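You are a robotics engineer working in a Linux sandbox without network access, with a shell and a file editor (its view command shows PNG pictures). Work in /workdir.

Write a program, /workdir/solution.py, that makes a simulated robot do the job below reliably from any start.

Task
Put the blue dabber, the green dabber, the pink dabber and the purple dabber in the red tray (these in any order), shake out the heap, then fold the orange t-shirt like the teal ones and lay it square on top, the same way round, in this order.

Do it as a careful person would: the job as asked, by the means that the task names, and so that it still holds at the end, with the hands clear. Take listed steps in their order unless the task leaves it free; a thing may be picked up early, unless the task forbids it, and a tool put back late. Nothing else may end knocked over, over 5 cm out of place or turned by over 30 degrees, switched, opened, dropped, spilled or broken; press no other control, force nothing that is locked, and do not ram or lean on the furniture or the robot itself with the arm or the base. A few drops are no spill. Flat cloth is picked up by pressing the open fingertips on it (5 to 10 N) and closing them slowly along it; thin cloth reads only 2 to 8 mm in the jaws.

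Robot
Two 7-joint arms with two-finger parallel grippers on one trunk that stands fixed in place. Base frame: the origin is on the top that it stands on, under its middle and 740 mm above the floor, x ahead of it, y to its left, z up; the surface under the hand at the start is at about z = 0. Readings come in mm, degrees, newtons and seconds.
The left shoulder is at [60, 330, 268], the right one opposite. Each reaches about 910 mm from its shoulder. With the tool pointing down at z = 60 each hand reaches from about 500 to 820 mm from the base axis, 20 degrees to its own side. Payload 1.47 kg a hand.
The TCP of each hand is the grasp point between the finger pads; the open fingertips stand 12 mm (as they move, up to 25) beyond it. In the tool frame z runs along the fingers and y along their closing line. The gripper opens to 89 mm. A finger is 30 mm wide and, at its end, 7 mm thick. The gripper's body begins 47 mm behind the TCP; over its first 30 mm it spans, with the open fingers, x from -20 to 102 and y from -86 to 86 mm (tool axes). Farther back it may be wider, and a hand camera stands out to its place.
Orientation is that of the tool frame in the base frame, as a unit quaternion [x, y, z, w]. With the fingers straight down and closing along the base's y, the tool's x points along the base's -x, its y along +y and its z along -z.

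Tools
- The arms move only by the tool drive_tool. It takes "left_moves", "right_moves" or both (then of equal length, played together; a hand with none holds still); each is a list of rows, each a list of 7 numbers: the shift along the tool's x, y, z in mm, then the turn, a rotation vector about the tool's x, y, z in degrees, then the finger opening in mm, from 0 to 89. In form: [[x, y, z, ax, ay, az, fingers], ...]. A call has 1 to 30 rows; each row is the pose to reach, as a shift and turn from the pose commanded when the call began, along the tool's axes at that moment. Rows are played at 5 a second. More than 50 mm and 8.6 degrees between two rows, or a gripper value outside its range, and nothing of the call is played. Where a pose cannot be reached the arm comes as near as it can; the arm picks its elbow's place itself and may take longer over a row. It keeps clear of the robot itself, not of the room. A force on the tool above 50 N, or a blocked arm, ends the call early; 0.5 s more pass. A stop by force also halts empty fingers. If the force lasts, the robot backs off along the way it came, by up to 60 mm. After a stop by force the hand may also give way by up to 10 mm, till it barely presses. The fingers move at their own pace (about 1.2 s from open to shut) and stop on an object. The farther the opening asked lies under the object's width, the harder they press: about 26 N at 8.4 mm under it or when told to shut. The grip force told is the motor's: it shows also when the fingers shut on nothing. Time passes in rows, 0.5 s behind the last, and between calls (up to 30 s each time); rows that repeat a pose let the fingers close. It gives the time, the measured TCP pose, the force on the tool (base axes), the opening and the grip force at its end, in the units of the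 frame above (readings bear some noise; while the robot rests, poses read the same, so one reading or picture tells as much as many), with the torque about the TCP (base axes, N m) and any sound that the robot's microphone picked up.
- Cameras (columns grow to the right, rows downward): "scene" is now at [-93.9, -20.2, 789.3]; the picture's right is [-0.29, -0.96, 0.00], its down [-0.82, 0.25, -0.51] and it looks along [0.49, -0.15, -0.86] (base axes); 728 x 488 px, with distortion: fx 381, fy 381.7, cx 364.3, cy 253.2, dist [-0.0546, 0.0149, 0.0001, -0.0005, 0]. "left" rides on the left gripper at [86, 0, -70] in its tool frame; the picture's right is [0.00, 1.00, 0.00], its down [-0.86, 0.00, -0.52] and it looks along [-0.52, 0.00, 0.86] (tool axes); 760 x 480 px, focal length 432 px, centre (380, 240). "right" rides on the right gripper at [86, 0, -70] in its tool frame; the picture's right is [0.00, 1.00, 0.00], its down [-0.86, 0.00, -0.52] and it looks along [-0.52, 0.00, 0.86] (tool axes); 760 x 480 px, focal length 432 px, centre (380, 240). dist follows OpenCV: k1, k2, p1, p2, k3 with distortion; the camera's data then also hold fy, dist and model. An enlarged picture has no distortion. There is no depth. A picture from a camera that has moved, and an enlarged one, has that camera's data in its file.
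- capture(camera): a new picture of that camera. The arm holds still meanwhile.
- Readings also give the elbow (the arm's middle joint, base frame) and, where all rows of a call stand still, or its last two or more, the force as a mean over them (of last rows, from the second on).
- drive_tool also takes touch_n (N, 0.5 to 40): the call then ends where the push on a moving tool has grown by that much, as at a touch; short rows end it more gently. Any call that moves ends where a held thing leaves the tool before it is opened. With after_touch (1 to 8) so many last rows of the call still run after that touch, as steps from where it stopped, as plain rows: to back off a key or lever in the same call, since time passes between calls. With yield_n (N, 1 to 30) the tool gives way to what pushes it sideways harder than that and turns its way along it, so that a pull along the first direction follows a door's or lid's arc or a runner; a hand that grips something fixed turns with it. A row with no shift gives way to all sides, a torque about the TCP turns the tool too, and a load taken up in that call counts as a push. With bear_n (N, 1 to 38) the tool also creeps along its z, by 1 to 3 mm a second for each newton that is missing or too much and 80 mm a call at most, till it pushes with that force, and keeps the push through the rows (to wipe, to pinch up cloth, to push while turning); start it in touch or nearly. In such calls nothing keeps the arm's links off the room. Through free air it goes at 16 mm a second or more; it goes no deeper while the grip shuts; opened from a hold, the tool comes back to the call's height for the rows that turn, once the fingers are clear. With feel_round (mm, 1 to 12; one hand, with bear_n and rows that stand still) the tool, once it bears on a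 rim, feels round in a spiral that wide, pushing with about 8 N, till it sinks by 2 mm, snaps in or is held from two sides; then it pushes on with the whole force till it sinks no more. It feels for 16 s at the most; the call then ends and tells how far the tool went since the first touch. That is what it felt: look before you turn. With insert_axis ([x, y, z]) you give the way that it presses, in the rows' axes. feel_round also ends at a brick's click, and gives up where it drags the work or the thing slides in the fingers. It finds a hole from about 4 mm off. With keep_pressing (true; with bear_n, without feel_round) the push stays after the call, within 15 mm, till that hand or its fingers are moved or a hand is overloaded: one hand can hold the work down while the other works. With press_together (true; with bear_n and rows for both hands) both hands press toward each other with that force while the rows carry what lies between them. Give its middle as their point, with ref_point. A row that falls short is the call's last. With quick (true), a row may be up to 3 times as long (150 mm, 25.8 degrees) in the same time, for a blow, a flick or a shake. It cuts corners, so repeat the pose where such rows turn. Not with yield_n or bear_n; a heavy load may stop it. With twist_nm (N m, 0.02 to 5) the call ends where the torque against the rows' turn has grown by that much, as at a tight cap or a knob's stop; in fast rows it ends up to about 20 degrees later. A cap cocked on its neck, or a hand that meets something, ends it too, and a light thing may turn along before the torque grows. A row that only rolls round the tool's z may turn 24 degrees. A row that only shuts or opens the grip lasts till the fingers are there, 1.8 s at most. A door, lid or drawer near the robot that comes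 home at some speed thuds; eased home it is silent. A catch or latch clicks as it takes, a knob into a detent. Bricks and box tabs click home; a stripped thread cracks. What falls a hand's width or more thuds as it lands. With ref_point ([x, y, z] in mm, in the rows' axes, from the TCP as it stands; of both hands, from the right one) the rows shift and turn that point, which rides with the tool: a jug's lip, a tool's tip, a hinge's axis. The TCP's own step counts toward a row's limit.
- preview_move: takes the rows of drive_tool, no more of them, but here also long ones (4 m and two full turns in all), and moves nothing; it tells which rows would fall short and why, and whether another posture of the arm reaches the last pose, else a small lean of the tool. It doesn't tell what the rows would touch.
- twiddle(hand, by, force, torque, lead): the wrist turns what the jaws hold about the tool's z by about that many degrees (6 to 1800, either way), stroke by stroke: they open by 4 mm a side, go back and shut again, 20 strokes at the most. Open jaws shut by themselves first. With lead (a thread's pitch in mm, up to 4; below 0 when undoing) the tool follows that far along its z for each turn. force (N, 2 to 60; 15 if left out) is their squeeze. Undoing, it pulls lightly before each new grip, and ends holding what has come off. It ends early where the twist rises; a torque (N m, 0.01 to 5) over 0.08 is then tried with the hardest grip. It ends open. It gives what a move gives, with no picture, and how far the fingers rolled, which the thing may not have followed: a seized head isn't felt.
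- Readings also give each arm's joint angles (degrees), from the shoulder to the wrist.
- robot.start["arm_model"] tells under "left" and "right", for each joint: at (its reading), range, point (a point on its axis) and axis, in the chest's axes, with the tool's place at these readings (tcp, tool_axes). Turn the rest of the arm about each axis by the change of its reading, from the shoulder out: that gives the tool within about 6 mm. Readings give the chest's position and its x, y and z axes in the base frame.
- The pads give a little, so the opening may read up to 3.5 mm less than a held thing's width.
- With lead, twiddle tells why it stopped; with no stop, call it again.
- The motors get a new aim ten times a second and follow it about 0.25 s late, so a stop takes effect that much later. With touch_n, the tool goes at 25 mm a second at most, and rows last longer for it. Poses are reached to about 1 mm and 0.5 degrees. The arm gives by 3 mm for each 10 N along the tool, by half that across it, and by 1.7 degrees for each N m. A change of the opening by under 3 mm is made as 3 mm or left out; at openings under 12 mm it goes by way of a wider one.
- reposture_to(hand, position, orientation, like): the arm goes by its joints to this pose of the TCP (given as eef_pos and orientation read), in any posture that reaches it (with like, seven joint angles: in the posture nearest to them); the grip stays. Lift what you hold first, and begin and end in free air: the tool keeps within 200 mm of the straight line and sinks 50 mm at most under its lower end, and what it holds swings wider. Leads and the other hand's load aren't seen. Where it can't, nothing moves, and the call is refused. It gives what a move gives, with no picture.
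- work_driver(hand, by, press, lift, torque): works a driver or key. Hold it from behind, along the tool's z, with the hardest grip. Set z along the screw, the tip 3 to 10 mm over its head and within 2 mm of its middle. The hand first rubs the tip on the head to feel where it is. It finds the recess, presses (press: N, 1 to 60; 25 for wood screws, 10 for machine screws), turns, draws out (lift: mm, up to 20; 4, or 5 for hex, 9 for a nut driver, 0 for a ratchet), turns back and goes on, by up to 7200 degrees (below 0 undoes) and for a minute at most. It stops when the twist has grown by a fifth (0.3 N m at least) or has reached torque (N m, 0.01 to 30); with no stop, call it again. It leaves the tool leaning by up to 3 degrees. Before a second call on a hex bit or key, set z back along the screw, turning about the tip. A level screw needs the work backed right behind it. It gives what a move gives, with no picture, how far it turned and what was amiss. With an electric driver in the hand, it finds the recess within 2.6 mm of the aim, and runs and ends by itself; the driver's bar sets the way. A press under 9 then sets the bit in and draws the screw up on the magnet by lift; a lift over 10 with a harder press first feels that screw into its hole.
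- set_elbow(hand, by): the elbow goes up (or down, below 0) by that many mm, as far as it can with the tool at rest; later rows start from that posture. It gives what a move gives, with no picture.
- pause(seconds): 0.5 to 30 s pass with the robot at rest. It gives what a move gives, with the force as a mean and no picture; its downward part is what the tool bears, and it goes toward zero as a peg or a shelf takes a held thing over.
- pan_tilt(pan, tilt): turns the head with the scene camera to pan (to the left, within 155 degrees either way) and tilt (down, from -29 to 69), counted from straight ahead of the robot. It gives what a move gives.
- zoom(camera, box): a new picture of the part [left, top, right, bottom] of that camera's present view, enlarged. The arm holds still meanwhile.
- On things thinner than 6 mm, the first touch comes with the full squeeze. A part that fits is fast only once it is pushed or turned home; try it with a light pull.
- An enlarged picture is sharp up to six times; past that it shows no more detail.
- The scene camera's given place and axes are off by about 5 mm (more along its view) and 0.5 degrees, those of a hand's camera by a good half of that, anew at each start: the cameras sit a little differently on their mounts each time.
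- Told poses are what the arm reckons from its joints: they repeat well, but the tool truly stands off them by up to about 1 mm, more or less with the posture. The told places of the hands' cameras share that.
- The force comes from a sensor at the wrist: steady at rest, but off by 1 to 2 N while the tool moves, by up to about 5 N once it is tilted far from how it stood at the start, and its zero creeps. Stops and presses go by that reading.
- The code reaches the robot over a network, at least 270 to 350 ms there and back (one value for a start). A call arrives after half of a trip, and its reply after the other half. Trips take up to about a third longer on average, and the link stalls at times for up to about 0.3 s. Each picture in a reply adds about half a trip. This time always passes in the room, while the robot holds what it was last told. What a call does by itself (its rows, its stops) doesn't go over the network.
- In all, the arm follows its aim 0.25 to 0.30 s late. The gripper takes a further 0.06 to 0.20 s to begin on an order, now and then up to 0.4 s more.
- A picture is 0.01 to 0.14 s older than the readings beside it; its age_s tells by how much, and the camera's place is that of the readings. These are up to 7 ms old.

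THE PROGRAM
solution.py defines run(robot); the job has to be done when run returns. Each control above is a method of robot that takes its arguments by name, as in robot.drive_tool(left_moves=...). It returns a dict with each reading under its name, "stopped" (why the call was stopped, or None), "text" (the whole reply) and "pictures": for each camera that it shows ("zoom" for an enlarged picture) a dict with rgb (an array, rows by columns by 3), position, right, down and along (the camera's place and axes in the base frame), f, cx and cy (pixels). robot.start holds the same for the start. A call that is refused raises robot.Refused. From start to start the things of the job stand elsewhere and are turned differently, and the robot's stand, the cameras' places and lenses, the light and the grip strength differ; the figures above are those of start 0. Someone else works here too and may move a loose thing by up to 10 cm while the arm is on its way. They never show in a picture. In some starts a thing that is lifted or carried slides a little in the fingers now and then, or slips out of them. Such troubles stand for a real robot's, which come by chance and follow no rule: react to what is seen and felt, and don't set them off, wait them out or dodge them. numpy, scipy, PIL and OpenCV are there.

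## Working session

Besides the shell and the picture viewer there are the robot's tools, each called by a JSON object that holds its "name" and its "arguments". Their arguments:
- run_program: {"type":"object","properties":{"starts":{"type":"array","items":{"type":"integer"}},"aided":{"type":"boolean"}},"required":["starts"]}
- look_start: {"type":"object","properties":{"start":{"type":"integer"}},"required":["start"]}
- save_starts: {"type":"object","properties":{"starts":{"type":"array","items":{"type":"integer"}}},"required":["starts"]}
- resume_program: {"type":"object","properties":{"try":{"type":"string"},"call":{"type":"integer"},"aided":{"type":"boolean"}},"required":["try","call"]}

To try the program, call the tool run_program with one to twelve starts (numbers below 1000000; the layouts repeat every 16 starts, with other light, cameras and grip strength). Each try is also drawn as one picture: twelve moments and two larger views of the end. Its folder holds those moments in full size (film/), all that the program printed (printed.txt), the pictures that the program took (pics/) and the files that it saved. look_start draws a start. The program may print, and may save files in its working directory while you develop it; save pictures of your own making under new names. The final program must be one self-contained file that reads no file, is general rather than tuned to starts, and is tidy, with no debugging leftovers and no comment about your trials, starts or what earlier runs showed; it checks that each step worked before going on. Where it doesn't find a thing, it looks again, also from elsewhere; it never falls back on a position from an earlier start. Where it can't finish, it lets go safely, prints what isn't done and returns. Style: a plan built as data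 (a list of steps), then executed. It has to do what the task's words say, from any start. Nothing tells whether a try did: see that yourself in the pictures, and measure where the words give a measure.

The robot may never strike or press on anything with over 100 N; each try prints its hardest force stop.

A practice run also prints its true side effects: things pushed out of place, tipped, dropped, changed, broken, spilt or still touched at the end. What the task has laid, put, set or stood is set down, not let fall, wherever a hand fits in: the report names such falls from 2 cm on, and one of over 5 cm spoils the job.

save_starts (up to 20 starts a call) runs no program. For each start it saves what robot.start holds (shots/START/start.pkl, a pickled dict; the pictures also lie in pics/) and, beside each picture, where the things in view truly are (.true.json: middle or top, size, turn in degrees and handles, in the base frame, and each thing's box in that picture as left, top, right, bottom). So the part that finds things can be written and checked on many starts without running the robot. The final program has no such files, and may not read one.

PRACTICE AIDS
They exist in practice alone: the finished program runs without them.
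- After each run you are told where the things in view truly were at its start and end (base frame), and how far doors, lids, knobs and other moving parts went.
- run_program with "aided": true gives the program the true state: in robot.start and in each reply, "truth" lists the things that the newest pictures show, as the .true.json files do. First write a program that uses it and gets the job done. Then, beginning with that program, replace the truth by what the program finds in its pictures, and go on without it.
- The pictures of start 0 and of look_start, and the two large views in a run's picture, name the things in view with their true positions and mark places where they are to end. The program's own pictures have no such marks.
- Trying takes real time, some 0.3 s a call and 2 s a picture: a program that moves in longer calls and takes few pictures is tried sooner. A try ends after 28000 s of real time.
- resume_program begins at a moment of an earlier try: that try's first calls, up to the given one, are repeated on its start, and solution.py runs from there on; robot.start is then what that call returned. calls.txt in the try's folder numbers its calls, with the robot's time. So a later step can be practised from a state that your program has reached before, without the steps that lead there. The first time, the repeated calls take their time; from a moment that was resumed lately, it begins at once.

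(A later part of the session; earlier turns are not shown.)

```bash
cd /workdir && cat src/4_survey.py src/5_dabbers.py
```

```text
# -------------------------------------------------------------------------------------------- survey

TABLE_DEPTH = 850.0
FOLDED_SIZE = np.array([229.0, 189.0])
PILE_HEIGHT, PILE_TOP = 42.0, 33.0      # at its collar end, and at its print
PRINT_SLANT = 1.3                       # of the blue oval's outline against the shirt's edges
FOLD_BULGE = 8.0                        # a fold reaches this far beyond the edge that is seen from the near side


class Job:
    """The robot and what has been found out so far."""

    def __init__(self, robot):
        self.arms, self.eyes = Arms(robot), Eyes(robot)
        self.far_edge = None
        self.tray = self.palette = self.pile = None
        self.stowed = {}        # colour: place of each dabber that is in the tray
        self.let_go_at = []     # where the hands last let go of the unfolded shirt
        self.heading = 0.0      # of the flat shirt, from its hem to its collar


def table_edge(view, axis, span, across):
    """Where the wood ends along a base axis, searched outward over span: the sharpest fall in yellowness."""
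    along = np.arange(*span, np.sign(span[1] - span[0]) * 2.0)
    grid = np.stack(np.meshgrid(along, np.arange(*across, 5.0), indexing="ij"), -1)
    source = view.pixels(at_height(grid[..., ::1 - 2 * axis], 0)).astype(np.float32)
    rgb = cv2.remap(view.rgb, source[..., 0], source[..., 1], cv2.INTER_LINEAR, borderMode=cv2.BORDER_REPLICATE)
    yellowness = np.median(np.log((rgb[..., 1] + 5.0) / (rgb[..., 2] + 5.0)), axis=1)
    fall = -ndimage.gaussian_filter1d(yellowness, 3, order=1)
    if fall.max() < 0.008:
        raise Setback("the table's edge is not in view")
    return along[np.argmax(fall)]


def survey_room(job):
    """Finds the table's far edge, and the walls that stand at its back and left edges."""
    job.arms.park()
    job.eyes.face(0)
    view = job.eyes.scene()
    job.far_edge = table_edge(view, 0, (400, 850), (-400, 400))
    job.arms.back_wall = job.far_edge - TABLE_DEPTH
    job.arms.side_wall = table_edge(view, 1, (560, 950), (job.far_edge - 300, job.far_edge - 20))


def calibrate_scene_camera(job):
    """Corrects the scene camera's place by where it sees the near edge of the shut fingertips."""
    arms, eyes = job.arms, job.eyes
    eyes.fix = np.zeros(6)
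    sightings = []
    for x, y in ((280, 130), (job.far_edge - 150, 130), (job.far_edge - 100, 170), (240, 110)):
        if len(sightings) >= 4:
            break
        above = {hand: Pose([x, y * SIDE[hand]], HOVER + 25, 180) for hand in HANDS}
        arms.move(above, above, above, shift=70)
        for hand in HANDS:
            state = arms.measured(hand, 0)
            edge = state[:3] - tool_pose(state)[1].apply([FINGER_WIDTH / 2, 0, 0])
            view = eyes.zoom(edge[:2] - 60, edge[:2] + 60, edge[2])
            near = Map(view, edge[2], edge[:2] - 40, edge[:2] + 40)
            for fingers in blobs(morph(near.black(), cv2.MORPH_OPEN, 1), 250)[:1]:
                points = near.points(fingers)
                end = points[points[:, 0] < points[:, 0].min() + 3]
                seen = [end[:, 0].min() - 0.5, (end[:, 1].min() + end[:, 1].max()) / 2, edge[2]]
                if 8 <= np.ptp(end[:, 1]) <= 16:
                    sightings.append((view, view.pixels(seen), edge))

    def misses(fix):
        for view, *_ in sightings:
            view.correct(fix)
        return np.concatenate([view.on_plane(pixel, edge[2]) - edge[:2] for view, pixel, edge in sightings])

    if len(sightings) < 3:
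        raise Setback("the scene camera does not see the fingertips")
    usual = np.array([0.01, 0.01, 0.01, 5, 5, 7])
    found = least_squares(lambda v: np.r_[misses(v * usual), v], np.zeros(6), loss="soft_l1", f_scale=2).x * usual
    note("calibration", misses(np.zeros(6)), misses(found), found / usual)  #DEV
    if np.median(np.abs(misses(found))) > 3:
        raise Setback("the sightings of the fingertips disagree")
    eyes.fix = found
    survey_room(job)


def see_pile(job, middle):
    """The top shirt of the teal pile near a place, heading from collar to fold. Its print marks its middle line."""
    top = job.eyes.map(middle - 190, middle + 190, PILE_TOP)
    shirts = blobs(ndimage.binary_fill_holes(top.named("teal")), 20000)
    water = blobs(top.named("blue") & shirts[0], 600) if shirts else None
    if not water:
        return None
    centre, _, heading = cv2.fitEllipse(cv2.convexHull(top.points(water[0]).astype(np.float32)))
    points = top.points(shirts[0])
    if (centre - points.mean(0)) @ unit(heading) < 0:
        heading += 180
    frame = Frame(np.array(centre), wrap(heading - PRINT_SLANT))
    local = frame.local(points)
    fold = local[np.abs(local[:, 1]) < 50, 0].max() + FOLD_BULGE
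    note("pile", frame.world([fold - FOLDED_SIZE[0] / 2, 0]), frame.heading, fold)  #DEV
    return Box(frame.world([fold - FOLDED_SIZE[0] / 2, 0]), frame.heading, FOLDED_SIZE, PILE_HEIGHT)


def pile_is_covered(job):
    top = job.eyes.map(job.pile.origin - 150, job.pile.origin + 150, PILE_TOP)
    return np.count_nonzero(job.pile.distance(top.points(top.orange())) < -15) > 1500


def pile_has_moved(job):
    """What hangs before the pile can only hide it, so it has moved if teal shows beside its place."""
    pile = job.pile
    view = job.eyes.zoom(pile.origin - 230, pile.origin + 230, PILE_TOP)
    place = view.silhouette([np.vstack([at_height(pile.corners(12), z) for z in (0, PILE_HEIGHT)])])
    beside = np.count_nonzero(morph(view.named("teal") & ~place, cv2.MORPH_OPEN, 2)) / np.count_nonzero(place)
    note("beside", round(100 * beside, 2))  #DEV
    return beside > 0.01


def find_pile(job):
    """While the orange shirt lies on the pile, the pile is taken to be where it was seen before."""
    if job.pile and pile_is_covered(job):
        return
    for look in (lambda: job.eyes.zoom((100, -100), (job.far_edge, job.arms.side_wall)), job.eyes.scene,
                 lambda: job.eyes.hand("left")):
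        view = look()
        for teal in blobs(view.named("teal"), 1500)[:2]:
            pile = see_pile(job, view.middle(teal, PILE_TOP))
            if pile:
                job.pile = pile
                return
    raise Setback("the teal pile is nowhere to be seen")


def find_palette(job):
    """The white palette, which the shirt has to stay clear of. Only a pale patch of its size counts."""
    table = job.eyes.map((200, -620), (job.far_edge - 12, -60), 6)
    for patch in blobs(morph(table.saturation < 0.5 * table.wood()[1], cv2.MORPH_OPEN, 4), 9000):
        box = bounding_box(table.points(patch), 0)
        if 110 < box.size.min() and box.size.max() < 185 and box.origin[0] > 290:
            job.palette = box
    note("palette", job.palette)  #DEV


def survey_things(job):
    job.arms.park()
    job.eyes.face(0)
    seek_tray(job)
    find_palette(job)
    find_pile(job)


# ------------------------------------------------------------------------------------------- dabbers

DABBERS = ("blue", "green", "pink", "purple")
DABBER_PARTS = ((16.5, 0, 20), (7.5, 20, 43), (10.0, 43, 53))       # radius, from, to along its axis
TRAY_SIZE, TRAY_RIM, TRAY_FLOOR = np.array([140.0, 160.0]), 30.0, 4.0
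KNOB_GRIP_Z, LYING_GRIP_Z = 33.0, 10.0
DABBER_LEAN = -14.0     # lets the hand set a dabber upright close to its own shoulder


@dataclass
class Dabber:
    xy: np.ndarray      # the middle of its wide foot
    lying: float = None  # the heading from foot to knob if it has fallen over


def dabber_body(xy, lying=None):
    ring = unit(np.arange(0, 360, 20)).T
    parts = [np.vstack([at_height(radius * ring, z) for z in ends]) for radius, *ends in DABBER_PARTS]
    if lying is None:
        return [part + [*xy, TRAY_FLOOR] for part in parts]
    turn = Rotation.from_euler("yz", [95, lying], degrees=True)
    return [turn.apply(part - [0, 0, 10]) + [*xy, 19] for part in parts]


def overlap(a, b):
    return np.count_nonzero(a & b) / max(np.count_nonzero(a | b), 1)


def find_dabber(job, view, colour, close=False):
    """The dabber of that colour in a view, or None. From close by it also tells how a fallen one lies."""
    mask = morph(view.named(colour), cv2.MORPH_CLOSE, 3)
    cloth = view.named("teal") | view.orange()
    best, found = 0.35, None
    for blob in blobs(mask, 40)[:4]:
        start = view.middle(blob, 26)
        around = morph(blob, cv2.MORPH_DILATE, 6) & ~morph(blob, cv2.MORPH_DILATE, 3)
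        if not 0 < start[0] < job.far_edge + 10 or (colour == "blue" and cloth[around].mean() > 0.5):
            continue
        xy, score = climb(lambda v: overlap(view.silhouette(dabber_body(v)), blob), start, [4, 4])
        options = [(score + 0.06, Dabber(xy))]
        if close and score < 0.8:
            for heading in range(0, 360, 60):
                v, fit = climb(lambda v: overlap(view.silhouette(dabber_body(v[:2], v[2])), blob),
                               [*(view.middle(blob, 18) - 9 * unit(heading)), heading], [4, 4, 16], 3)
                options.append((fit, Dabber(v[:2], v[2])))
        note("dabber", colour, [(round(s, 2), d) for s, d in options])  #DEV
        for score, dabber in options:
            if score > best:
                best, found = score, dabber
    return found


def seek_dabber(job, colour):
    """Looks over the table with the scene camera, then from several places with the hands' cameras."""
    for low, high in (((100, -620), (job.far_edge, -100)), ((60, -450), (job.far_edge, 450))):
        dabber = find_dabber(job, job.eyes.zoom(low, high), colour)
        if dabber:
            return dabber
    for hand, direction in (("right", 0), ("right", -35), ("right", 40), ("left", -40), ("left", 0)):
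        job.arms.park([other for other in HANDS if other != hand])
        job.arms.travel(hand, Pose(SHOULDER[hand] + 420 * unit(direction), 280, 180 + direction, lean=10))
        dabber = find_dabber(job, job.eyes.hand(hand), colour)
        if dabber:
            return dabber
    raise Setback(f"the {colour} dabber is nowhere to be seen")


def find_tray(view, expected=None):
    """Fits the tray to the red in a view; only bare wood counts against it, so it may be partly hidden."""
    red = blobs(morph(view.named("red"), cv2.MORPH_OPEN, 2), 800)
    if not red:
        return None
    wood = view.band(20, 62, 0.7 * view.wood()[1]) & ~view.black()
    evidence = np.any(red, axis=0) * 1.0 - wood - 0.1

    def score(v):
        box = Box(v[:2], v[2], TRAY_SIZE)
        rim = (box.corners(-12)[:, None] + 12 * unit(np.arange(0, 360, 30)).T).reshape(-1, 2)
        return evidence[view.silhouette([np.vstack([at_height(rim, 2), at_height(rim, TRAY_RIM)])])].sum()

    starts = [[*view.middle(red[0], 15), heading] for heading in (-45, 0, 45, 90)]
    if expected:
        starts = [[*expected.origin, expected.heading], [*starts[0][:2], expected.heading]]
    v, _ = max((climb(score, start, [8, 8, 8]) for start in starts), key=lambda result: result[1])
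    note("tray", v)  #DEV
    return Box(v[:2], v[2], TRAY_SIZE, TRAY_RIM)


def seek_tray(job):
    job.tray = (find_tray(job.eyes.zoom((100, -620), (job.far_edge, -100)))
                or find_tray(job.eyes.hand("right")) or find_tray(job.eyes.scene()))
    if not job.tray:
        raise Setback("the red tray is nowhere to be seen")


def free_slot(job, hand):
    """The free quarter of the tray that is nearest to the shoulder, or else the roomiest one."""
    slots = job.tray.world(list(product((-30, 30), (-36, 36))))
    room = [min([norm(slot - xy) for xy in job.stowed.values()] + [48]) for slot in slots]
    return max(zip(slots, room), key=lambda s: 100 * s[1] - norm(s[0] - SHOULDER[hand]))[0]


def pick_dabber(job, hand, colour, dabber):
    """Takes the dabber by its knob, or by its foot if it lies. Gives the pose of the grip."""
    arms = job.arms
    for _ in range(4):
        if dabber.lying is None:
            grip = Pose(dabber.xy, KNOB_GRIP_Z, 180 + bearing(hand, dabber.xy), 46, DABBER_LEAN)
        else:
            yaw = dabber.lying + easiest_half_turns(hand, [(dabber.xy, dabber.lying)])
            grip = Pose(dabber.xy, LYING_GRIP_Z, yaw, 56, 0)
        while arm_triangle(hand, at_height(grip.xy, HOVER), grip.lean)[1] > 630:
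            grip.lean += 1
        above = Pose(grip.xy, HOVER - 10, grip.yaw, grip.opening, grip.lean)
        if norm(arms.tip(hand) - at_height(above.xy, above.z)) < 20:
            break
        arms.travel(hand, above)
        dabber = find_dabber(job, job.eyes.hand(hand), colour, close=True)
        if not dabber:
            raise Setback(f"the {colour} dabber is no longer there")
    else:
        raise Setback(f"the {colour} dabber does not stay in place")
    arms.move(*[{hand: above}] * (1 + int(abs(arms.width(hand) - grip.opening) / 15)))
    if arms.move({hand: Pose(grip.xy, 62, grip.yaw, grip.opening, grip.lean)}) or arms.move({hand: grip}, touch_n=5):
        raise Setback(f"the fingers met something beside the {colour} dabber")
    grip.opening = 8 if dabber.lying is None else 20
    arms.move({hand: grip})
    if arms.width(hand) < grip.opening + 4:
        raise Setback(f"the fingers missed the {colour} dabber")
    return grip


def stow_dabber(job, colour):
    arms = job.arms
    job.stowed.pop(colour, None)
    arms.park()
    seek_tray(job)
    dabber = seek_dabber(job, colour)
    if job.tray.distance(dabber.xy) < -12:
        job.stowed[colour] = dabber.xy
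        return
    hand = min(HANDS, key=lambda hand: max(norm(xy - SHOULDER[hand]) for xy in (dabber.xy, job.tray.origin)))
    grip = pick_dabber(job, hand, colour, dabber)
    rolled, carry_z = roll(hand, grip.xy, grip.yaw), grip.z + 72

    def holding(xy, z, opening=grip.opening):
        needed = arms.least_lean(hand, at_height(xy, z))
        lean = min(needed, grip.lean) if needed <= 0 else needed
        return {hand: Pose(xy, z, rolled + 180 + bearing(hand, xy), opening, lean)}

    way = [holding(grip.xy, carry_z)]
    for _ in range(3):
        slot = free_slot(job, hand)
        arms.move(*way, holding(slot, carry_z), shift=35)
        way, before = [], job.tray
        now = find_tray(job.eyes.hand(hand), before)
        if not now or norm(now.world(before.local(slot)) - slot) < 10:
            break
        job.tray, job.stowed = now, {name: now.world(before.local(xy)) for name, xy in job.stowed.items()}
    if arms.width(hand) < grip.opening + 3:
        raise Setback(f"the {colour} dabber slipped out of the fingers")
    arms.move(holding(slot, grip.z + 20), shift=30)
    arms.move(holding(slot, grip.z - 5), shift=2.5, touch_n=2.5)
    z, opening = arms.tip(hand)[2], arms.width(hand) + 18
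    arms.move(holding(slot, z, opening))
    arms.move(holding(slot, 70, opening), holding(slot, HOVER, opening), shift=30)
    job.stowed[colour] = slot


def check_dabbers(job):
    """Looks at the tray again, and fetches any dabber that is not in it."""
    for _ in range(3):
        job.arms.park()
        seek_tray(job)
        view = job.eyes.zoom(job.tray.origin - 110, job.tray.origin + 110)
        places = {colour: (find_dabber(job, view, colour) or seek_dabber(job, colour)).xy for colour in DABBERS}
        job.stowed = {colour: xy for colour, xy in places.items() if job.tray.distance(xy) < -12}
        if len(job.stowed) == len(DABBERS):
            return
        for colour in set(DABBERS) - set(job.stowed):
            stow_dabber(job, colour)
    raise Setback("not all dabbers are in the tray")
```

```bash
cd /workdir && cat src/6_cloth.py src/7_shake.py
```

```text
# ----------------------------------------------------------------------------- seeing and pinching cloth

CLOTH_Z = 4.0
SHIRT_LENGTH, SHIRT_WIDTH = 440.0, 316.0
STRIP_WIDTH = FOLDED_SIZE[1] - 17       # with both sides folded in; the last fold widens it a little


class Cloth:
    """The orange shirt as a map shows it."""

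    def __init__(self, shown):
        self.map = shown
        tray = morph(morph(self.map.named("red"), cv2.MORPH_OPEN, 12), cv2.MORPH_DILATE, 4)
        self.orange = morph(self.map.orange() & ~tray, cv2.MORPH_OPEN, 2)
        printed = self.map.print_yellow() | self.map.named("blue")
        parts = blobs(morph(self.orange, cv2.MORPH_CLOSE, 3), 5000)
        if not parts:
            raise Setback("the orange t-shirt is not in view")
        hull = np.zeros(printed.shape, np.uint8)
        cv2.fillConvexPoly(hull, cv2.convexHull(np.argwhere(parts[0])[:, ::-1].astype(np.int32)), 1)
        self.mask = blobs(ndimage.binary_fill_holes(morph(parts[0] | printed & (hull > 0), cv2.MORPH_CLOSE, 3)))[0]
        self.points, self.outline = self.map.points(self.mask), self.map.outline(self.mask)
        self.middle = self.points.mean(0)
        self.shows_print = np.count_nonzero(self.map.named("blue") & self.mask) > 400
        self.whole = not (self.mask[[0, -1]].any() or self.mask[:, [0, -1]].any())

    def covers(self, points):
        return self.map.sample(self.mask, points) > 0.5

    def edge(self, start, heading, breadth=10):
        """How far the cloth reaches from start along a heading, in the mean over a strip."""
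        local = Frame(start, heading).local(self.points)
        reaches = [local[np.abs(local[:, 1] - across) < 1, 0].max(initial=0) for across in range(-breadth, breadth + 1, 2)]
        return float(np.median(reaches))

    def has_moved(self, eyes):
        """Arms in the way can only hide cloth, so it has moved if some shows where there was none."""
        now = eyes.map(self.map.low, self.map.high, self.map.z)
        fresh = now.orange() & ~now.black() & ~morph(self.mask | self.orange | self.map.named("red"), cv2.MORPH_DILATE, 6)
        note("fresh", np.count_nonzero(morph(fresh, cv2.MORPH_OPEN, 3)))  #DEV
        return np.count_nonzero(morph(fresh, cv2.MORPH_OPEN, 3)) > 500


def see_shirt(job, z=CLOTH_Z):
    """Looks at the middle of the table, then at all of it, then to either side."""
    job.arms.park()
    middle, table = ((30, -340), (job.far_edge + 30, 340)), ((-100, -750), (job.far_edge + 80, job.arms.side_wall))
    for pan, window in ((0, middle), (0, table), (-40, table), (40, table)):
        job.eyes.face(pan)
        with suppress(Setback):
            cloth = Cloth(job.eyes.map(*window, z))
            if cloth.whole or window is table:
                return cloth
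    raise Setback("the orange t-shirt is nowhere to be seen")


def clearance(job, points):
    """How far points are from the things that stand round the shirt."""
    return np.min([box.distance(points) - margin for box, margin in
                   ((job.pile, 8), (job.tray, 0), (job.palette, -5)) if box], axis=0)


@dataclass
class Grip:
    """The inner finger stands on the cloth at xy; the other closes on it from the heading outward.

    Heights count from the floor that the cloth lies on. dip tips the outer finger down.
    """
    xy: np.ndarray
    outward: float
    yaw: float
    opening: int = 40
    floor: float = 0.0
    dip: float = 0.0

    def pose(self, z, opening):
        outward = unit(self.outward)
        return Pose(self.xy + outward * max(opening, 5) / 2, self.floor + z, self.yaw, opening, tilt=-self.dip * outward)

    def room(self, job):
        footprint = list(product(np.linspace(-14, self.opening + 14, 4), (-20, 0, 20)))
        return clearance(job, Frame(self.xy, self.outward).world(footprint)).min()

    def make_room(self, job, heading, limit):
        """Shifts the grip along a heading till the open fingers are clear of other things."""
        for _ in range(0, int(limit), 2):
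            if self.room(job) > 3:
                return self
            self.xy = self.xy + 2 * unit(heading)
        raise Setback("there is no room for the fingers")


def holding(arms):
    return [hand for hand in HANDS if arms.width(hand) > arms.aim[hand][6] + 1.2]


def check_hold(arms, hands=HANDS):
    if set(hands) - set(holding(arms)):
        raise Setback("the fingers do not hold the cloth")


def pinch(job, cloth, grips, z=6, force=7, hover=HOVER, thickness=2.2):
    """Presses the open fingertips on the cloth and closes them slowly along it; a hand that misses bites deeper."""
    arms = job.arms

    def poses(height, shut=0.0):
        return {hand: grip.pose(height, grip.opening * (1 - shut)) for hand, grip in grips.items()}

    for hand, pose in poses(hover).items():
        arms.travel(hand, pose)
    if cloth.has_moved(job.eyes):
        raise Setback("the shirt has been moved")
    arms.move(poses(hover), poses(hover), poses(z + 55), shift=35)
    for attempt in range(3):
        if attempt:
            arms.move(poses(z + 4), poses(z + 4), poses(z + 4), poses(z + 25))
            for grip in grips.values():
                grip.xy = grip.xy - 8 * unit(grip.outward)
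            arms.move(poses(z + 25))
        level = z
        if arms.move(poses(z), touch_n=10):
            level = max(arms.tip(hand)[2] - grip.floor for hand, grip in grips.items())
            if level > z + 14:
                raise Setback("the fingers met something above the cloth")
        arms.move(*[poses(level, shut) for shut in (0, 0, 0, 0.17, 0.35, 0.52, 0.7, 1)], bear_n=min(force + 2 * attempt, 10))
        grips = {hand: grip for hand, grip in grips.items() if arms.width(hand) < thickness}
        if not grips:
            return
    raise Setback("the fingers do not get hold of the cloth")


# --------------------------------------------------------------------------------------- shaking out

ROUNDS = 10
SHAKE_X = 330.0
HEM_BITE, HEM_INSET = 20.0, 22.0
HALF_SHIRT = np.array([(0, 158, 35), (130, 160, 25), (255, 200, 30), (318, 239, 40), (345, 205, 30), (400, 140, 25),
                       (SHIRT_LENGTH, 55, 25)])        # its outline from the hem up: along, across, room wanted
FLAT_SHIRT = np.vstack([HALF_SHIRT, HALF_SHIRT * [1, -1, 1]])


class Pair:
    """Both hands holding the shirt side by side; the left hand is to the left of the heading.

    With jaws 0 they close along the line between the hands, with 90 across it.
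    """

    def __init__(self, arms, points, later, jaws):
        self.arms = arms
        self.middle = (points["left"] + points["right"]) / 2
        self.heading = wrap(heading_of(points["left"] - points["right"]) - 90)
        self.span = norm(points["left"] - points["right"])
        self.turns = {}
        for hand in HANDS:
            stations = [(self.place(hand, middle, heading), heading + jaws)
                        for middle, heading in [(self.middle, self.heading), *later]]
            self.turns[hand] = jaws + easiest_half_turns(hand, stations)

    def place(self, hand, middle, heading):
        return middle + SIDE[hand] * self.span / 2 * unit(heading + 90)

    def strain(self, middle, heading):
        return max(abs(roll(hand, self.place(hand, middle, heading), heading + self.turns[hand])) for hand in HANDS)

    def at(self, middle, heading, z):
        return {hand: Pose(self.place(hand, middle, heading), z, heading + self.turns[hand]) for hand in HANDS}

    def swing(self, first, last):
        """Waypoints from one (middle, heading, z) to another along which the hands keep their distance."""
        count = 1 + int(abs(last[1] - first[1]) / 15)
        return [self.at(*(a + (b - a) * k / count for a, b in zip(first, last))) for k in range(1, count + 1)]

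    def carry(self, *waypoints, **options):
        self.arms.move(*waypoints, **options)
        check_hold(self.arms)

    def stretch(self, middle, z, widest, force, slack):
        """Parts the hands till the cloth pulls, then eases off."""
        self.arms.raise_elbows()
        self.span = widest
        self.carry(self.at(middle, 0, z), touch_n=force)
        self.span = norm((self.arms.tip("left") - self.arms.tip("right"))[:2]) - slack
        note("span", self.span + slack)  #DEV

    def shake(self, middle, z, rise):
        self.carry(*[self.at(middle, 0, z + rise * up) for up in (0, 1, 0, 1, 0, 0, 0)], shift=110)

    def release(self, heading, stroke):
        """Opens, and strokes the edge that was held out along the heading."""
        tips = {hand: self.arms.tip(hand) for hand in HANDS}

        def poses(further, rise):
            return {hand: self.arms.pose(hand, xy=tip[:2] + further * unit(heading), z=tip[2] + rise, opening=22)
                    for hand, tip in tips.items()}

        self.arms.move(*[poses(4, 0)] * 3)
        self.arms.move(poses(4 + stroke, 0), poses(8 + stroke, 60), shift=12)


class Hanging:
    """The shirt hanging from the height z: its outline as (drop, across), and which side it shows the robot."""

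    def __init__(self, view, middle, z):
        drop, across = np.mgrid[0:z - 15:2, -300:301:2]
        source = view.pixels(np.stack([middle[0] + 0 * drop, middle[1] + across, z - drop], -1)).astype(np.float32)

        def upright(mask):
            sheet = cv2.remap(mask.astype(np.uint8), source[..., 0], source[..., 1], cv2.INTER_NEAREST)
            return morph(sheet, cv2.MORPH_OPEN, 1)

        parts = blobs(morph(upright(view.orange() & ~view.black()), cv2.MORPH_CLOSE, 2), 2000)
        if not parts:
            raise Setback("the shirt does not hang from the hands")
        cloth = parts[0]
        within = (np.maximum.accumulate(cloth, 1) & np.maximum.accumulate(cloth[:, ::-1], 1)[:, ::-1]
                  & np.maximum.accumulate(cloth[::-1], 0)[::-1])
        printed = (upright(view.print_blue()) & (drop > 15) | upright(view.print_yellow()) & (drop > 70)) & within
        self.shows_front = np.count_nonzero(printed) > 70
        self.outline = cv2.convexHull(np.stack([drop[cloth], across[cloth]], -1).astype(np.float32))[:, 0]
        self.outline = cv2.approxPolyDP(self.outline, 12, True)[:, 0].astype(float)
        note("print", np.count_nonzero(printed), self.outline.tolist())  #DEV


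def roomiest_place(job, shape, wish, headings):
    """A frame near the wished place in which a shape has the most room.

    shape lists (along, across, room wanted); headings gives a cost for each heading that may be used.
    """
    shape = np.asarray(shape, float)
    origins = wish + np.array(list(product(range(-60, 61, 10), range(-120, 121, 5))), float)
    options = []
    for heading, cost in headings.items():
        points = origins[:, None] + Frame(np.zeros(2), heading).world(shape[:, :2])
        cramped = [(shape[:, 2] - clearance(job, points)) * shape[:, 2] / 30,
                   3 * (points[..., 0] - job.far_edge + 22), 2 * (85 - points[..., 0]),
                   *[2 * (185 - np.linalg.norm(points - SHOULDER[hand], axis=-1)) for hand in HANDS]]
        costs = cost + (np.maximum(cramped, 0) ** 2).sum((0, 2)) + (origins - wish) ** 2 @ [0.1, 0.03]
        options.append((costs.min(), Frame(origins[np.argmin(costs)], heading)))
    note("place", min(options, key=lambda option: option[0]))  #DEV
    return min(options, key=lambda option: option[0])[1]


def free_middle(job):
    """The middle of the lane between the things to the left and to the right."""
    lanes = np.stack(np.meshgrid(np.arange(200, job.far_edge - 50, 20), np.arange(-80, 81, 5.0)), -1)
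    return np.array([SHAKE_X, lanes[np.argmax(clearance(job, lanes).min(1)), 0, 1]])


def lay_front_up(job, pair, hanging, middle, z, sideways):
    """Draws the hanging shirt over the table while lowering it, so that it comes to lie on its back.

    Laid sideways, it can be taken up again with the hands changed over, which turns it round.
    """
    behind, mirror = (180, -1) if hanging.shows_front else (0, 1)
    half = min(hanging.outline[:, 0].max(), 300 if sideways else 380) / 2
    span = min(pair.span, 340)
    shape = [(along - half, side * span / 2, room) for side in (1, -1) for along, room in ((0, 55), (50, 45))]
    shape += [(min(drop - half, half), mirror * across, 35) for drop, across in hanging.outline if drop > 110]
    headings = {heading + turn + behind: cost + 4 * turn ** 2 + 3 * max(pair.strain(middle, heading + turn) - 125, 0) ** 2
                for heading, cost in (((90, 0), (-98, 2000)) if sideways else ((0, 0),)) for turn in range(-12, 13, 4)}
    place = roomiest_place(job, shape, middle, headings)
    heading = place.heading - behind

    def drawn(share, height):
        return pair.at(place.world([half * (1 - 2 * share), 0]), heading, height)

    top = max(2 * half - 5, 200)
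    pair.carry(*pair.swing((middle, 0, z), (place.origin, heading, z)), within=40)
    job.arms.raise_elbows()
    way = [drawn(0, top + 80), drawn(0, top), drawn(0.3, 0.72 * top)]
    pair.span = span
    pair.carry(*way, drawn(0.6, 0.44 * top), drawn(0.9, 68), drawn(1, 14))
    job.let_go_at = [job.arms.tip(hand)[:2] for hand in HANDS]
    return place.heading + 180


def far_corners(job, cloth):
    """The two corners that lie farthest apart, above all sideways, but not the two that were held last."""
    on_table = (clearance(job, cloth.points) > 25) & (cloth.points[:, 0] < job.far_edge - 15)
    raised = cloth.map.raised(cloth.points, PILE_HEIGHT + 10)
    free = np.vstack([cloth.points[on_table & (job.pile.distance(raised) > 45)], raised[job.pile.distance(raised) < -10]])
    if len(free) < 3000:
        raise Setback("the shirt lies on other things")
    corners = cv2.convexHull(free.astype(np.float32))[:, 0].astype(float)

    def merit(two):
        again = all(any(norm(corner - xy) < 80 for xy in job.let_go_at) for corner in two)
        return norm((two[0] - two[1]) * [0.7, 1]) * (0.5 if again else 1)

    return dict(zip(HANDS, sorted(max(combinations(corners, 2), key=merit), key=lambda corner: -corner[1])))


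def spread_by_corners(job, cloth):
    """Lifts the shirt by two far corners, stretches and shakes it, and lays it down again."""
    corners = far_corners(job, cloth)
    points = {hand: xy + 32 * unit(heading_of(cloth.middle - xy)) for hand, xy in corners.items()}
    draw("corners", cloth.map, cloth.mask, dots=points.values())  #DEV
    middle, z = free_middle(job), 445
    pair = Pair(job.arms, points, [(middle, 0), (middle, 90)], jaws=0)
    grips = {hand: Grip(xy, pair.heading + 90 * SIDE[hand], pair.heading + pair.turns[hand], 44) for hand, xy in points.items()}
    for hand, grip in grips.items():
        if job.pile.distance(corners[hand]) < 0:
            inside = job.pile.size / 2 - 25
            grip.xy, grip.floor = job.pile.world(np.clip(job.pile.local(grip.xy), -inside, inside)), PILE_HEIGHT
        else:
            grip.make_room(job, heading_of(cloth.middle - grip.xy), 60)
    pinch(job, cloth, grips, z=9, hover=HOVER + 30, thickness=1.5)
    pair.span = norm(grips["left"].xy - grips["right"].xy)
    lifted = ((grips["left"].xy + grips["right"].xy) / 2, pair.heading, 175)
    pair.carry(pair.at(*lifted), *pair.swing(lifted, (middle, 0, z)))
    pair.stretch(middle, z, 560, 3, 20)
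    pair.shake(middle, z, 90)
    hanging = Hanging(job.eyes.scene(), middle, z)
    pair.release(lay_front_up(job, pair, hanging, middle, z, sideways=hanging.shows_front and pair.span < 435), 0)


def find_hem(cloth):
    """The two ends of the straight edge that has a seam running just inside it, or None."""
    shade = np.log(cloth.map.rgb[..., 1] + 10.0)
    outline = cv2.approxPolyDP(cloth.outline.astype(np.float32), 3, True)[:, 0].astype(float)
    best, hem = 0.0, None
    for a, b in combinations(outline, 2):
        length = norm(b - a)
        if not 0.7 * SHIRT_WIDTH < length < 1.08 * SHIRT_WIDTH:
            continue
        if Frame(a, heading_of(b - a)).local(cloth.middle)[1] < 0:
            a, b = b, a
        cells = np.stack(np.meshgrid(np.arange(8, length - 8, 2), np.arange(-24, 60), indexing="ij"), -1)
        grid = Frame(a, heading_of(b - a)).world(cells)
        border = np.argmax(cloth.covers(grid), axis=1)
        level = (border > 0) & (border < 48) & (np.abs(np.gradient(ndimage.uniform_filter1d(border * 1.0, 5))) < 1)
        if level.mean() < 0.7:
            continue
        inward = np.minimum(border, 48)[:, None] + np.arange(32)
        strip = ndimage.uniform_filter(np.take_along_axis(cloth.map.sample(shade, grid), inward, 1), (7, 2))
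        dip = (np.minimum(strip[:, :-8], strip[:, 8:]) - strip[:, 4:-4])[:, 4:20].max(1)
        seam = (dip > 0.05) & level
        score = 2 * (np.count_nonzero(seam) - np.count_nonzero(~level)) + 0.2 * length
        if seam.mean() > 0.65 and score > best:
            best, hem = score, (a, b)
    return hem


def lay_by_hem(job, cloth, hem):
    """Lifts the shirt by the hem, shakes it, and lays it flat on its front if it hangs the right way round."""
    edge = Frame((hem[0] + hem[1]) / 2, heading_of(hem[1] - hem[0]) + 90)
    ends = []
    for side in (1, -1):
        across = side * (min(cloth.edge(edge.world([32, 0]), edge.heading + 90 * side, 4), 0.53 * SHIRT_WIDTH) - HEM_INSET)
        along = 40 + HEM_BITE - cloth.edge(edge.world([40, across]), edge.heading + 180, 6)
        ends.append(Grip(edge.world([along, across]), edge.heading + 180, 0).make_room(job, edge.heading - 90 * side, 70))
    heading = wrap(edge.heading + 180 * cloth.shows_print)
    heading += 180 * (abs(heading) > 112)
    grips = dict(zip(HANDS, sorted(ends, key=lambda grip: -grip.xy @ unit(heading + 90))))
    draw("hem", cloth.map, cloth.mask, dots=[grip.xy for grip in grips.values()])  #DEV

    place = roomiest_place(job, FLAT_SHIRT, [140, 0], {turn: 3 * turn ** 2 for turn in range(-15, 16, 3)})
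    middle, z = free_middle(job), 525
    near, far = place.world([HEM_BITE, 0]), place.world([SHIRT_LENGTH, 0])
    pair = Pair(job.arms, {hand: grip.xy for hand, grip in grips.items()}, [(middle, 0), (near, place.heading)], jaws=90)
    note("heading", pair.heading, pair.span)  #DEV
    for hand, grip in grips.items():
        grip.yaw = pair.heading + pair.turns[hand]
    pinch(job, cloth, grips, z=7)
    pair.span -= 8
    pair.carry(pair.at(pair.middle + 40 * unit(edge.heading), pair.heading, 125), pair.at(middle, pair.heading, z),
               *pair.swing((middle, pair.heading, z), (middle, 0, z)))
    pair.stretch(middle, z, SHIRT_WIDTH - 16, 2, 16)
    pair.shake(middle, z, 55)
    hanging = Hanging(job.eyes.scene(), middle, z)
    if hanging.shows_front:
        pair.carry(pair.at(far, place.heading, z - 20), pair.at(far, place.heading, 375), pair.at(near, place.heading, 11))
        pair.release(place.heading + 180, 40)
        job.heading = place.heading
    else:
        pair.release(lay_front_up(job, pair, hanging, middle, z, sideways=True), 25)


def flat_shirt(cloth, heading, folded=()):
    """The frame (middle of the hem, heading to the collar) of the shirt, if it lies flat on its front.

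    folded names the sides (1 left, -1 right) that should be folded in. Gives None if it does not lie like that.
    """
    reach = np.array([(STRIP_WIDTH if side in folded else SHIRT_WIDTH) / 2 for side in (1, -1)])
    if len(cloth.points) < 0.8 * SHIRT_LENGTH * reach.sum() or cloth.shows_print:
        return None
    frame, stations = Frame(cloth.middle, heading), np.arange(50, 400 if len(folded) == 2 else 240, 20)
    for _ in range(3):
        hem = [cloth.edge(frame.world([60, across]), frame.heading + 180) for across in reach * [0.65, -0.65]]
        frame = Frame(frame.world([60 - np.mean(hem), 0]), frame.heading)
        left, right = (ndimage.median_filter([cloth.edge(frame.world([along, 0]), frame.heading + turn, 2)
                                              for along in stations], 5) for turn in (90, -90))
        slope, offset = np.polyfit(stations, (left - reach[0] - right + reach[1]) / 2, 1)
        frame = Frame(frame.world([0, offset]), frame.heading + np.degrees(np.arctan(slope)))
    shoulders = [(across, drop) for across, drop in ((-105, 32), (-55, 6), (0, 14), (55, 6), (105, 32))
                 if -reach[1] < across < reach[0]]
    top = [100 + cloth.edge(frame.world([100, across]), frame.heading) - SHIRT_LENGTH + drop for across, drop in shoulders]
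    beyond = [np.percentile(side * frame.local(cloth.points)[:, 1], 99.9) - STRIP_WIDTH / 2 for side in folded]
    note("flat?", frame.origin, round(frame.heading, 1), "hem", round(hem[0] - hem[1]), "widths", (left + right)[::3], "top", np.array(top), "beyond", np.array(beyond))  #DEV
    is_flat = (np.abs(left + right - reach.sum()).max() < (20 if folded else 28) and abs(hem[0] - hem[1]) < 22
               and np.abs(top).max() < 24 and max(beyond, default=0) < 17 and abs(frame.heading) < 25)
    return frame if is_flat else None


def shake_out(job):
    """Shakes the shirt out, whatever its state, till it lies open and flat on its front."""
    for _ in range(ROUNDS):
        survey_things(job)
        cloth = see_shirt(job)
        if flat_shirt(cloth, job.heading):
            return
        if _ == ROUNDS - 1: draw("last", cloth.map, cloth.mask); break  #DEV
        hem = find_hem(cloth) if len(cloth.points) > 55000 else None
        if hem and clearance(job, hem).min() > -10:
            lay_by_hem(job, cloth, hem)
        else:
            spread_by_corners(job, cloth)
    raise Setback("the shirt does not come to lie flat")
```

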